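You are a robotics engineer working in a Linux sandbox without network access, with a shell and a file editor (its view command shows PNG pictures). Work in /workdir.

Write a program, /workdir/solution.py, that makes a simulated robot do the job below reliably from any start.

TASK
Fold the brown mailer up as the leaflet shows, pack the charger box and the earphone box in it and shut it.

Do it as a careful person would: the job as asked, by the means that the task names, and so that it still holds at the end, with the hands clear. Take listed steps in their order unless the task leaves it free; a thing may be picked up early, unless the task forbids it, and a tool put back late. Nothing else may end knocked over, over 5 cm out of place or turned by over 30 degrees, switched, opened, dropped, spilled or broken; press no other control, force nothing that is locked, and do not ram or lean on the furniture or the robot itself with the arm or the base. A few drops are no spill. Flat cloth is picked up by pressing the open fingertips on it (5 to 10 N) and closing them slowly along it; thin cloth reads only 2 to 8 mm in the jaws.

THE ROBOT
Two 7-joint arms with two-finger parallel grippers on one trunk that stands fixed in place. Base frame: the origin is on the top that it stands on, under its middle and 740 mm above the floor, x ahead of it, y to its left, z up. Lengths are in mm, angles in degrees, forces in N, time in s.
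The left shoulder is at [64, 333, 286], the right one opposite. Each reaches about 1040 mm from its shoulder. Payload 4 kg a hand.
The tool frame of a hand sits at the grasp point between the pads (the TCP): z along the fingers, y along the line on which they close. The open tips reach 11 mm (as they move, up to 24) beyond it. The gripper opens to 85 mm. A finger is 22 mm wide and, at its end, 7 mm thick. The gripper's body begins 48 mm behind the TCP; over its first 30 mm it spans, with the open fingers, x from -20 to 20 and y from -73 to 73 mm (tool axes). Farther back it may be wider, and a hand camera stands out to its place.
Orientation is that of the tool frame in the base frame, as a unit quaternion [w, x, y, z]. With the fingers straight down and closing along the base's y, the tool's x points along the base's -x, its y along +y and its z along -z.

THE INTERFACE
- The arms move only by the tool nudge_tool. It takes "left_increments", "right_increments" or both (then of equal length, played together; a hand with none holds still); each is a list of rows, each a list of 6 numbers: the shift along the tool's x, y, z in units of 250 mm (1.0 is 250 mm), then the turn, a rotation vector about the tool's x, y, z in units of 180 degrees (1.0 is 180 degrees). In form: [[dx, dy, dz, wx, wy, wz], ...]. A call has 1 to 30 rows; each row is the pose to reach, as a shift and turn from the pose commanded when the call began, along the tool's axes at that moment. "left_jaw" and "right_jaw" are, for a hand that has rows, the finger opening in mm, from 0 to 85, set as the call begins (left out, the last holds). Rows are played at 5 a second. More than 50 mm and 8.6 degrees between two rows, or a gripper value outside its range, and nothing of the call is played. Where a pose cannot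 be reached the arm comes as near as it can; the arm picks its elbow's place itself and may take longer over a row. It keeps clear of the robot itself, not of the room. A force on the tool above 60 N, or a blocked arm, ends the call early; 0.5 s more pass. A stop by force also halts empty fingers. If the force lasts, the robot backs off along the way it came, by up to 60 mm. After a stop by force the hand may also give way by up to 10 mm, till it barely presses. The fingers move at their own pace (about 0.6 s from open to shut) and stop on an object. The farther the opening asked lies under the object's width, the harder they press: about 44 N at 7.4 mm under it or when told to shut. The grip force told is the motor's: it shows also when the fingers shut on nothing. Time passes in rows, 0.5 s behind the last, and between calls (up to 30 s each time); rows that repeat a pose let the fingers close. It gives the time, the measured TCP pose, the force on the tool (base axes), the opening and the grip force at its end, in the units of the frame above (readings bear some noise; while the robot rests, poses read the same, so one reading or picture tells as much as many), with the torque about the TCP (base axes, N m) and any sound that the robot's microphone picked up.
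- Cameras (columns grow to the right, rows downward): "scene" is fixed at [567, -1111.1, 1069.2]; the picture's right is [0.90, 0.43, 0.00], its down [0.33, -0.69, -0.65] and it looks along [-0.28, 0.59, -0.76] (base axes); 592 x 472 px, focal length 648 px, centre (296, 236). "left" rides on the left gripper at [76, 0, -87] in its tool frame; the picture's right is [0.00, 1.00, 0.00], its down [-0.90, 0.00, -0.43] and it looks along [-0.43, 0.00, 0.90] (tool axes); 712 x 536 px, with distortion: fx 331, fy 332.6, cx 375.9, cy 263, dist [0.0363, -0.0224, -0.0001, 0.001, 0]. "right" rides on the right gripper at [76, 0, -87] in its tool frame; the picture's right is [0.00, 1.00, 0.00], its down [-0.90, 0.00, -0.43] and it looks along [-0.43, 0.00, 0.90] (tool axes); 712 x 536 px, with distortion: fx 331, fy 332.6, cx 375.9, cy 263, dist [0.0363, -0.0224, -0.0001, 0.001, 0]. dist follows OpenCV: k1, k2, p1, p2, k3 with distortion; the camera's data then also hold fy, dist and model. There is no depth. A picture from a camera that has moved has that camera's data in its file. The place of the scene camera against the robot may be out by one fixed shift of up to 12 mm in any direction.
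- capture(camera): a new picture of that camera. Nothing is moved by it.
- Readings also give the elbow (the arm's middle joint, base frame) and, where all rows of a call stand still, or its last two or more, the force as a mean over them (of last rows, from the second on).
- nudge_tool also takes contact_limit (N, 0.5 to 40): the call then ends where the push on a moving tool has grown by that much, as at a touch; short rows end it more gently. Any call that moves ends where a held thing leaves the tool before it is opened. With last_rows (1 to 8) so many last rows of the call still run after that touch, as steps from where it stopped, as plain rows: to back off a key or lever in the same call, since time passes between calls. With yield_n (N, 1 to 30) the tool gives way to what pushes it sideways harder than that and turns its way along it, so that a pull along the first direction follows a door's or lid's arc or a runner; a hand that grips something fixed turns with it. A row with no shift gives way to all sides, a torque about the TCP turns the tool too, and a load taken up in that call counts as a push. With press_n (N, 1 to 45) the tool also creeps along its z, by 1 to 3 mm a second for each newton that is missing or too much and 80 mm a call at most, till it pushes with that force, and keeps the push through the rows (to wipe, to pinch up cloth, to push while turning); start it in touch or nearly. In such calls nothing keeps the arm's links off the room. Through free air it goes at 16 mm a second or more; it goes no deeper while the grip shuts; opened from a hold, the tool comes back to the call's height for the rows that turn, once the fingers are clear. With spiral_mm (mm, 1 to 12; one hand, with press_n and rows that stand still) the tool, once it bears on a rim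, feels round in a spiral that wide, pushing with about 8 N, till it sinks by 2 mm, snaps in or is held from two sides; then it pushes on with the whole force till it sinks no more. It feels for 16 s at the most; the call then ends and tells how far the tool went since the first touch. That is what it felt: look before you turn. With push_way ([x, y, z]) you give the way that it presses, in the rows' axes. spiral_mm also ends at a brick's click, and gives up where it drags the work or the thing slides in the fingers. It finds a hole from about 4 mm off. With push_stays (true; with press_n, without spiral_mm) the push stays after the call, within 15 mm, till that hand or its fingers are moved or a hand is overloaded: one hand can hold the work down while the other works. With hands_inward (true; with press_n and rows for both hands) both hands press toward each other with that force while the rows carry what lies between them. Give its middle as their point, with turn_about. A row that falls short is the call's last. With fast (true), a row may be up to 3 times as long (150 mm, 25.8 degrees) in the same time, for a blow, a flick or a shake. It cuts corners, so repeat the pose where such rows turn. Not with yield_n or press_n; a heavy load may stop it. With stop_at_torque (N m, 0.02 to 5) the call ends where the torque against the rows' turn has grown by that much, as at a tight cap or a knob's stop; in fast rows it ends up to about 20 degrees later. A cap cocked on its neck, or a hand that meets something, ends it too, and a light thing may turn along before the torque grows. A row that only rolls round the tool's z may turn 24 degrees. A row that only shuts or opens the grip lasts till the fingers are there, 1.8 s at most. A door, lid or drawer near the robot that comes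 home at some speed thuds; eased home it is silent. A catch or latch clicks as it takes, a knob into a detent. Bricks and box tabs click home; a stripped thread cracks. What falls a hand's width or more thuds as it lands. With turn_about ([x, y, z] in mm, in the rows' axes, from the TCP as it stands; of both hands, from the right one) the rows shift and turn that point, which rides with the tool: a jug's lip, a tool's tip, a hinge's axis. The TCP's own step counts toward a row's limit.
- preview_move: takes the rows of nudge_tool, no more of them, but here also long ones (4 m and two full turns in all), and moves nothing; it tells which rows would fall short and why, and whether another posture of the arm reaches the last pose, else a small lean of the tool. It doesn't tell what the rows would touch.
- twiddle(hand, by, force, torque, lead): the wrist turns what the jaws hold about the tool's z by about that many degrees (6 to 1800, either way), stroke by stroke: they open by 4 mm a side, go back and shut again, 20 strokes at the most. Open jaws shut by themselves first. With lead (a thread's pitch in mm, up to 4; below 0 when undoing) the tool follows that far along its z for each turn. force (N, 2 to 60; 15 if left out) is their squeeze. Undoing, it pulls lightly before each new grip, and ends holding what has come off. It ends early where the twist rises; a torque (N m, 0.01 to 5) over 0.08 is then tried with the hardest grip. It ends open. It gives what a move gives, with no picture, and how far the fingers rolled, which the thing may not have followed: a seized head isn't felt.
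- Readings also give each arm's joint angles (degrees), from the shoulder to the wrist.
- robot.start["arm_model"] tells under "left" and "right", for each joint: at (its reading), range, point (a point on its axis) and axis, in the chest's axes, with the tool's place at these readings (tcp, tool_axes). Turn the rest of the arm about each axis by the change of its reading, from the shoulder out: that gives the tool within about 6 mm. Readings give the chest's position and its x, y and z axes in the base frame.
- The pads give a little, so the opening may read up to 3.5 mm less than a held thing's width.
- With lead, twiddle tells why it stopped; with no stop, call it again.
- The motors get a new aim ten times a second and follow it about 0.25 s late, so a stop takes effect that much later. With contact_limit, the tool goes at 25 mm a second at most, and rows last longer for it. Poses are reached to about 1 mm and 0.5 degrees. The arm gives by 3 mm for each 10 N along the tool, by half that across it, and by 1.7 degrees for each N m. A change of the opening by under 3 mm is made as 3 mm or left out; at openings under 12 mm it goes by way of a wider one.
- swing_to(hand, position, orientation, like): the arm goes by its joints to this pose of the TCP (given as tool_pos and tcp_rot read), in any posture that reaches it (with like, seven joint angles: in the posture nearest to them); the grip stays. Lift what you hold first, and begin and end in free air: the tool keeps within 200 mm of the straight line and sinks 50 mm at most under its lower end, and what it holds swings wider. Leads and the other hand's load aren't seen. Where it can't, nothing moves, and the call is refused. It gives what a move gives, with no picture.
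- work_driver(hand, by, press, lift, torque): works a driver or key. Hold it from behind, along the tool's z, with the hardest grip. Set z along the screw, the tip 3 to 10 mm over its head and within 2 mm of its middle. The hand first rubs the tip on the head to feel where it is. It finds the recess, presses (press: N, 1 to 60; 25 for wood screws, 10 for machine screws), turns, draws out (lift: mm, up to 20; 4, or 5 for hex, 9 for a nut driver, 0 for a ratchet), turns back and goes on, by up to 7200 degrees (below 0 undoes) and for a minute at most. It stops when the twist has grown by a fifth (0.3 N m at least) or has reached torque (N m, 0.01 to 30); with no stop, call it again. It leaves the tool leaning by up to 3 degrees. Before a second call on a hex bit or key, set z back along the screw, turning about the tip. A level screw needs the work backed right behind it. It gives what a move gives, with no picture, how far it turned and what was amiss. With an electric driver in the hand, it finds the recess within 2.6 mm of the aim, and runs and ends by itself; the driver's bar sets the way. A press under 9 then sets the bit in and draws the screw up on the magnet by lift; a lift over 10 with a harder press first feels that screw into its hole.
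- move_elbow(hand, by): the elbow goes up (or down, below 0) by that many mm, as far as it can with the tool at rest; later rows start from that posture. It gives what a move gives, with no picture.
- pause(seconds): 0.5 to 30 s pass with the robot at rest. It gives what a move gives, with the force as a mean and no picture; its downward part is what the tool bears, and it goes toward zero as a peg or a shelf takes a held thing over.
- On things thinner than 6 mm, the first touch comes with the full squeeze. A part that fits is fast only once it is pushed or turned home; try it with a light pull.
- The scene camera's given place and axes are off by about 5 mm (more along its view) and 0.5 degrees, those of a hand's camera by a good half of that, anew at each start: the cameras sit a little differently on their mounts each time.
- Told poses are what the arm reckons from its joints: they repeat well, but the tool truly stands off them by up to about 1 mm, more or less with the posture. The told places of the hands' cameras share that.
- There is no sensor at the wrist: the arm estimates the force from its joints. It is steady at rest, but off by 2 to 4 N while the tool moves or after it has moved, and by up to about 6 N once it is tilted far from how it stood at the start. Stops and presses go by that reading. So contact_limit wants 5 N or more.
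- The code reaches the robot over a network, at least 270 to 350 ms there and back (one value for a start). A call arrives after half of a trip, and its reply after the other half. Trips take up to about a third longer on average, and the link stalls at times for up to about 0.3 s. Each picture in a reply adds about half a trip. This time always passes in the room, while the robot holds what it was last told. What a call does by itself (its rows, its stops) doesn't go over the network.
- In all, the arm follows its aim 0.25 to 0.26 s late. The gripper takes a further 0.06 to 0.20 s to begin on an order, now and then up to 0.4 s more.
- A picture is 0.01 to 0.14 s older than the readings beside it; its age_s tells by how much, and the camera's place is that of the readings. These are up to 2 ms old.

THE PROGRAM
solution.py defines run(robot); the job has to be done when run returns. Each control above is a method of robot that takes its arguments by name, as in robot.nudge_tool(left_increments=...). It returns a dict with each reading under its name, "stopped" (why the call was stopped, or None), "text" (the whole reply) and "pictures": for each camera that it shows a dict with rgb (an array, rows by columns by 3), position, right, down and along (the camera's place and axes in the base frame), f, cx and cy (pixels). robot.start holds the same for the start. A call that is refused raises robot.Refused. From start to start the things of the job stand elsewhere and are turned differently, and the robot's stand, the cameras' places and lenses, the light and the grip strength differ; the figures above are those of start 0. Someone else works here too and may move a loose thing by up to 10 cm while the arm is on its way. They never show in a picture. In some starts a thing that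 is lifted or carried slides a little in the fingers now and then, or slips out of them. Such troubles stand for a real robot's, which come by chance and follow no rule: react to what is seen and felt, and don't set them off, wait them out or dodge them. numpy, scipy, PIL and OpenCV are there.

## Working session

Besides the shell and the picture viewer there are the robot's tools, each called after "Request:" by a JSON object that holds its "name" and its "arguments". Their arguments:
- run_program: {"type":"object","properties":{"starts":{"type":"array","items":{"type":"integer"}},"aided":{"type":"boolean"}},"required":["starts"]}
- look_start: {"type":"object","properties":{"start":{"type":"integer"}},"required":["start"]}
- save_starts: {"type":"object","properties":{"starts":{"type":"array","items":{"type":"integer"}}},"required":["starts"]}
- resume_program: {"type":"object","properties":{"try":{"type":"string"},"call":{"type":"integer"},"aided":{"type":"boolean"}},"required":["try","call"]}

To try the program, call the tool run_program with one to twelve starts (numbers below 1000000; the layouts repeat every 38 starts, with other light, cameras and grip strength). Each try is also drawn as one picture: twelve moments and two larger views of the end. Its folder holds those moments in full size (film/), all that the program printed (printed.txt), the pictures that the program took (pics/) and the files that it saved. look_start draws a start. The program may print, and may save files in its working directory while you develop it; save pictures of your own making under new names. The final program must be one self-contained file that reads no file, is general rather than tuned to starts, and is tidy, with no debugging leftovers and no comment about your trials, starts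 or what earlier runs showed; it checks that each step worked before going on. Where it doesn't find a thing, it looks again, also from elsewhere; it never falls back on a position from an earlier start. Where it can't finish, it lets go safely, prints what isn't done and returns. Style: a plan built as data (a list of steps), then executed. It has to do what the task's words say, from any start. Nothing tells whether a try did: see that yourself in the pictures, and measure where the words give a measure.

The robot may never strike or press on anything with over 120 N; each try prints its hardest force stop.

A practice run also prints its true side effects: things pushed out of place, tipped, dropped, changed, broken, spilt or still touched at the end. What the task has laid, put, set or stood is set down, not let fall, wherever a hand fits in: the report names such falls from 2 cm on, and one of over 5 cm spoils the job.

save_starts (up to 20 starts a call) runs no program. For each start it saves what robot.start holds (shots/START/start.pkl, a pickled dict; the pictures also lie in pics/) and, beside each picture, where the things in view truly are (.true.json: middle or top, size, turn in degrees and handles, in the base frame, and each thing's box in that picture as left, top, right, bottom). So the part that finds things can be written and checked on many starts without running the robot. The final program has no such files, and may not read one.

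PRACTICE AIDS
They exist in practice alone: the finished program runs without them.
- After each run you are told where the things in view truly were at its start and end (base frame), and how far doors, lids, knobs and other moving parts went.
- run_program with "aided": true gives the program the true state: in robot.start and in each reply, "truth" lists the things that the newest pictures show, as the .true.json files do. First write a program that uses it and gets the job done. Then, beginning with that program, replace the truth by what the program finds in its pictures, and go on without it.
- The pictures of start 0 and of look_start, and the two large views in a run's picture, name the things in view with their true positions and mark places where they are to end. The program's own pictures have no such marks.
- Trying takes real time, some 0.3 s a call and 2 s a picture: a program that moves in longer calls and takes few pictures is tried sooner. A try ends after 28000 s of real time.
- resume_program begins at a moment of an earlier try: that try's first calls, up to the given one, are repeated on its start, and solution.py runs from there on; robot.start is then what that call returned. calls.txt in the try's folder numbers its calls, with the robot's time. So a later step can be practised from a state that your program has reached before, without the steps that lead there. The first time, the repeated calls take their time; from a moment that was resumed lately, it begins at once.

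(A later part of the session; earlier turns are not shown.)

View /tmp/chk0.png

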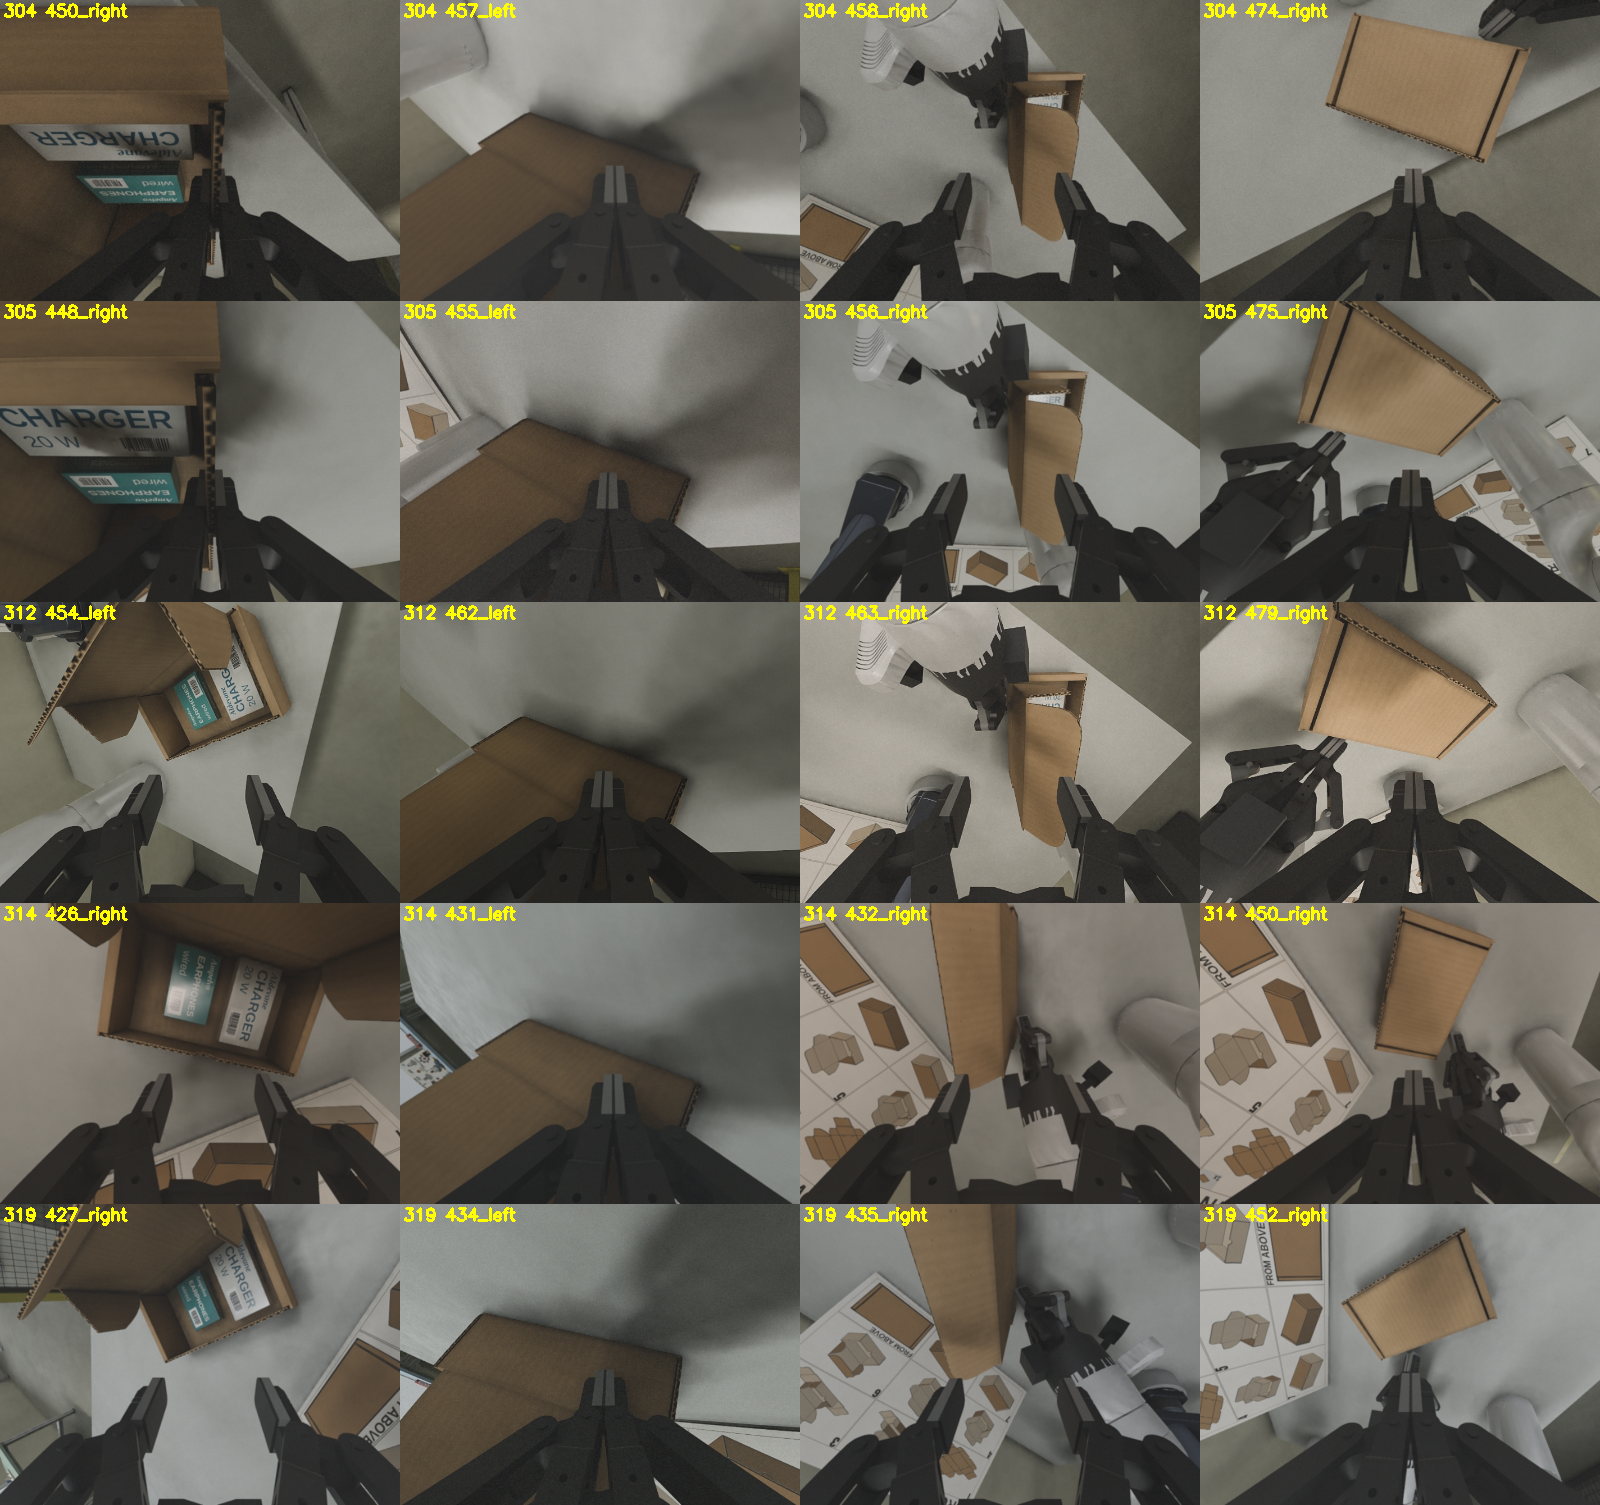

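View /tmp/chk1.png

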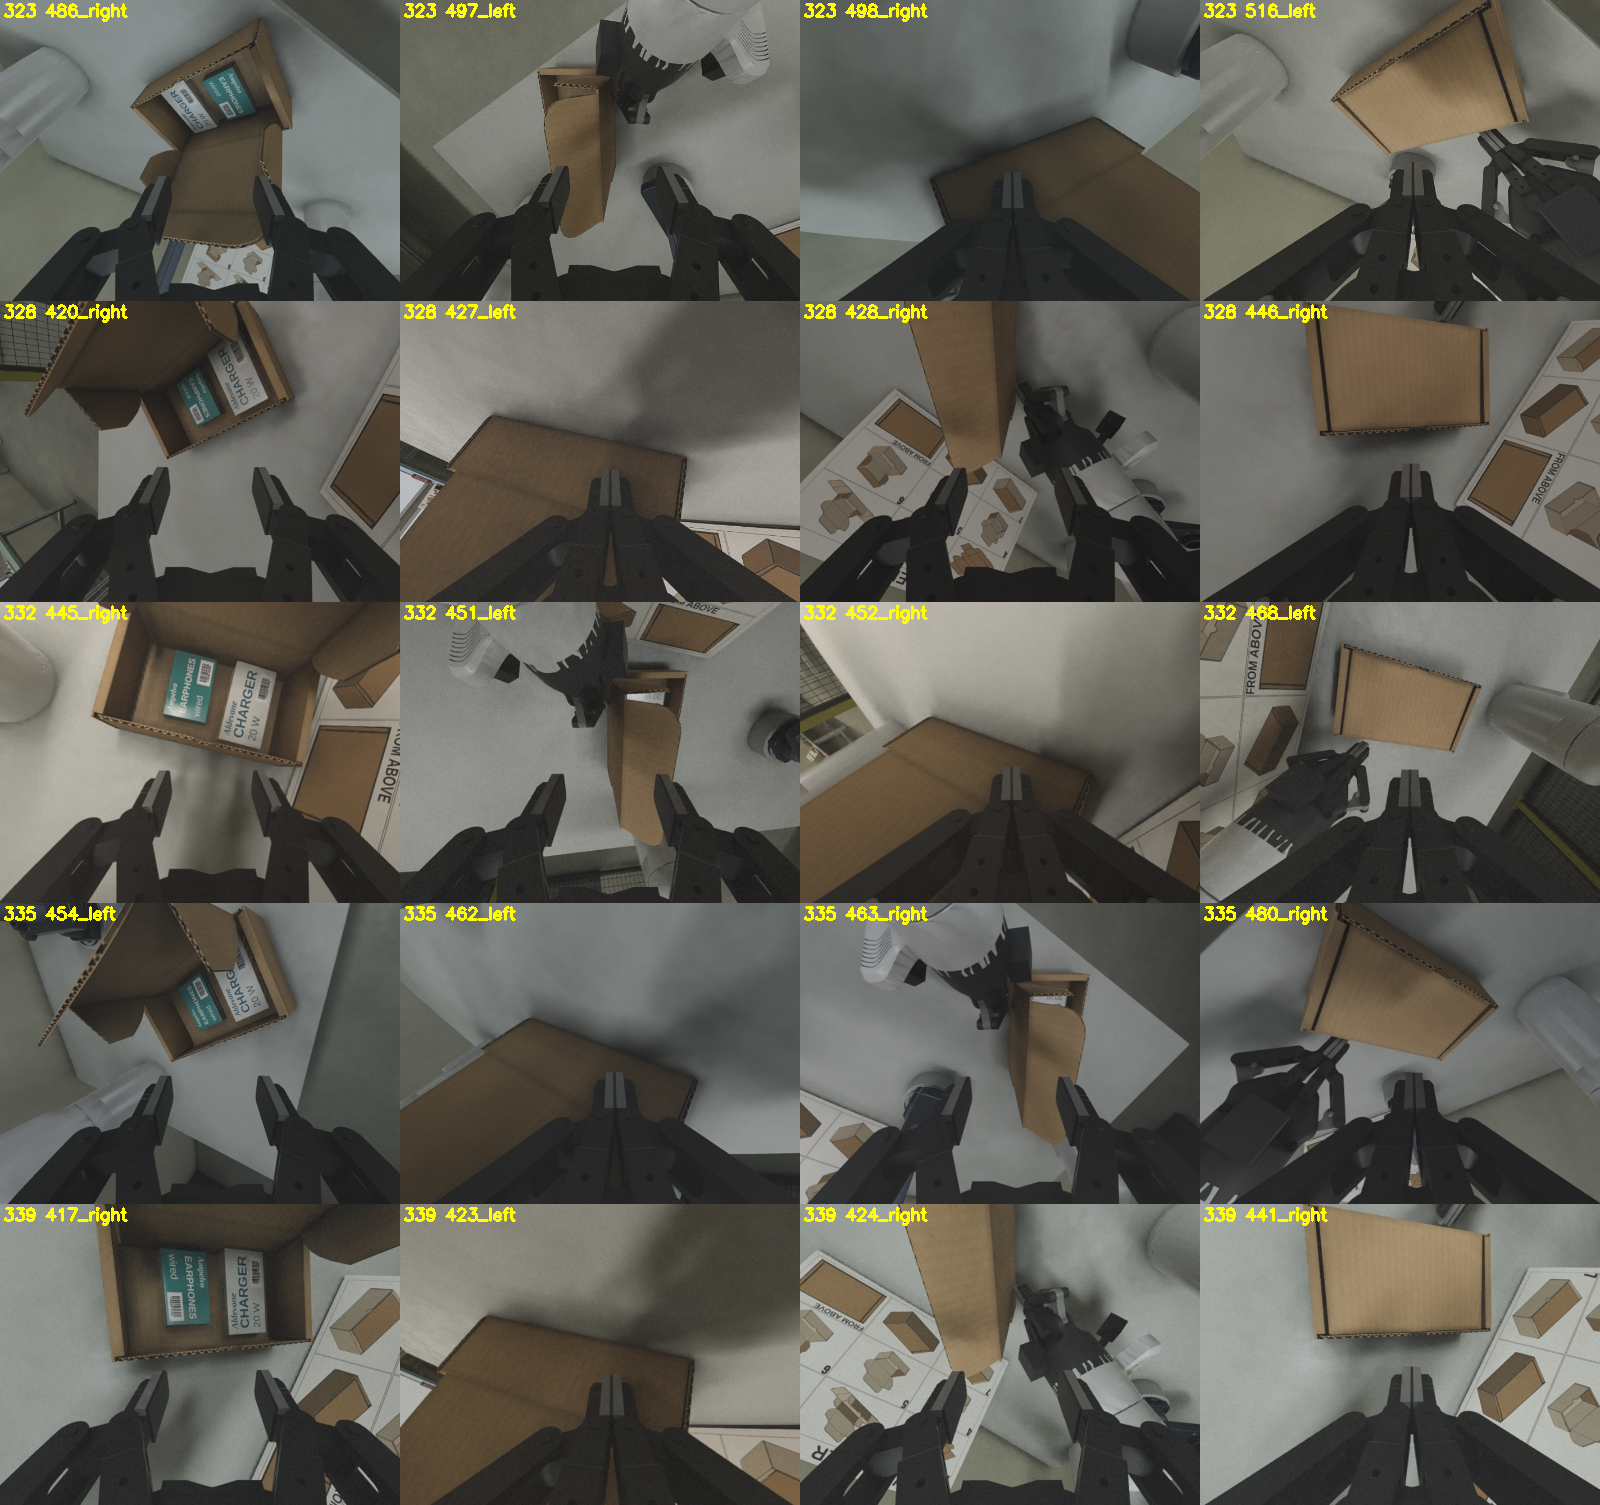

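View /workdir/runs/062_start314/pics/426_right.png

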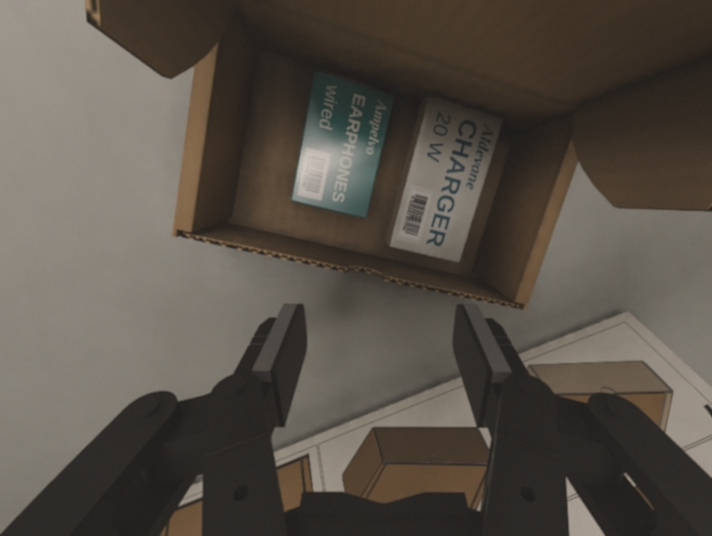

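```bash
cd /workdir; cmp solution.py runs/062_start314/solution.py && echo same; grep -n -E "open\(|truth|imwrite|imread|pickle|np\.save|np\.load|debug|DEBUG|TODO|trial|layout|earlier run" solution.py; echo ---; grep -n "print(" solution.py; echo ---; sed -n 1,30p solution.py; echo ---; tail -70 solution.py
```

```text
same
---
1419:def footprint(step, place):
1445:        ground.append(footprint(step, scene.mailer))
2529:            self.clear(footprint(step, scene.mailer), steps)
2569:        if not self.park(name, plan_parking(scene, name, footprint(step, scene.mailer), packer)):
2669:                print(f"While withdrawing: {trouble}.")
2685:        print("The mailer is folded, packed and shut.")
2687:        print(f"Stopped: {trouble}.  Not done:",
---
"""Fold the brown mailer, pack the charger box and the earphone box, and shut it.

Lengths are in mm and angles in degrees.  A hand's pose is seven numbers: the place of the
closed fingertips (x, y, z), the heading of the tool's x axis, the lean of the tool's body
away from the vertical (toward x, toward y) and the opening of the jaws.
"""
import itertools
import re
from contextlib import suppress
from dataclasses import dataclass, field, replace
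from functools import partial

import cv2
import numpy as np
from scipy.sparse import coo_matrix
from scipy.sparse.csgraph import dijkstra
from scipy.spatial import ConvexHull, KDTree
from scipy.spatial.transform import Rotation

# ---------------------------------------------------------------- geometry

X, Y, Z, YAW, LEAN_X, LEAN_Y, JAW = range(7)
UP = np.array([0.0, 0.0, 1.0])


def sin(angle):
    return np.sin(np.radians(angle))


def cos(angle):
---
        hand = min(HANDS, key=lambda hand: norm(self.arms.told[hand][:2] - self.scene.mailer[:2]))
        if isinstance(step, Fold) and self.attempts:
            self.check(step, hand)
        else:
            self.inspect(hand)

    def reached(self, step):
        """Whether the step is done; after two attempts the least that will do is enough."""
        if isinstance(step, Pack):
            place = self.scene.packed.get(step.name)
            return place is not None and (not step.aside or place[X] > step.aside - 11
                                          or self.attempts >= ATTEMPTS - 1)
        return not self.unfelt and all(
            self.scene.folds[name] >= (good if self.attempts < 2 else least)
            for name, (least, good) in step.goal.items())

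    def renewed(self, step):
        """The step, made again if a failed attempt has left its panels elsewhere."""
        if step.anew:
            folds = {**step.before, **{name: self.scene.folds[name] for name in step.sets}}
            if max(abs(folds[name] - step.before[name]) for name in step.sets) > 6:
                step = step.anew(folds)
                step.prepare(folds)
        return step

    def carry_out(self, step, later):
        self.attempts, trouble, reason = 0, None, "it didn't stay so"
        for _ in range(4 * ATTEMPTS):
            try:
                if trouble:
                    trouble = self.recover(step)
                else:
                    step = self.renewed(step) if self.attempts else step
                    self.make_ready(step, later)
                    (self.pack if isinstance(step, Pack) else self.fold)(step)
            except Halt as mishap:
                trouble = reason = mishap
            if not trouble and self.reached(step):
                return
            if not trouble and self.attempts == ATTEMPTS:
                break
        raise Halt(reason)

    def withdraw(self):
        """Let go of everything and take both hands up and away."""
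        for action in (self.let_go, self.put_back, *(partial(self.step_back, h) for h in HANDS)):
            try:
                action()
            except Halt as trouble:
                print(f"While withdrawing: {trouble}.")

    def step_back(self, hand):
        if self.scene.mailer is not None and self.arms.told[hand][Z] < 200:
            self.make_room(hand, pose(*self.scene.mailer[:2], 150, 0), always=True)


def run(robot):
    job, steps = Job(robot), None
    try:
        job.survey()
        steps = make_plan(job.scene)
        job.costs = outlook(replace(job.scene, boxes={}), steps)
        while steps:
            job.carry_out(steps[0], steps[1:])
            steps.pop(0)
        print("The mailer is folded, packed and shut.")
    except Exception as trouble:        # whatever it is, the hands have to come away
        print(f"Stopped: {trouble}.  Not done:",
              ", ".join(step.name for step in steps) if steps else "the whole job")
    job.withdraw()
```

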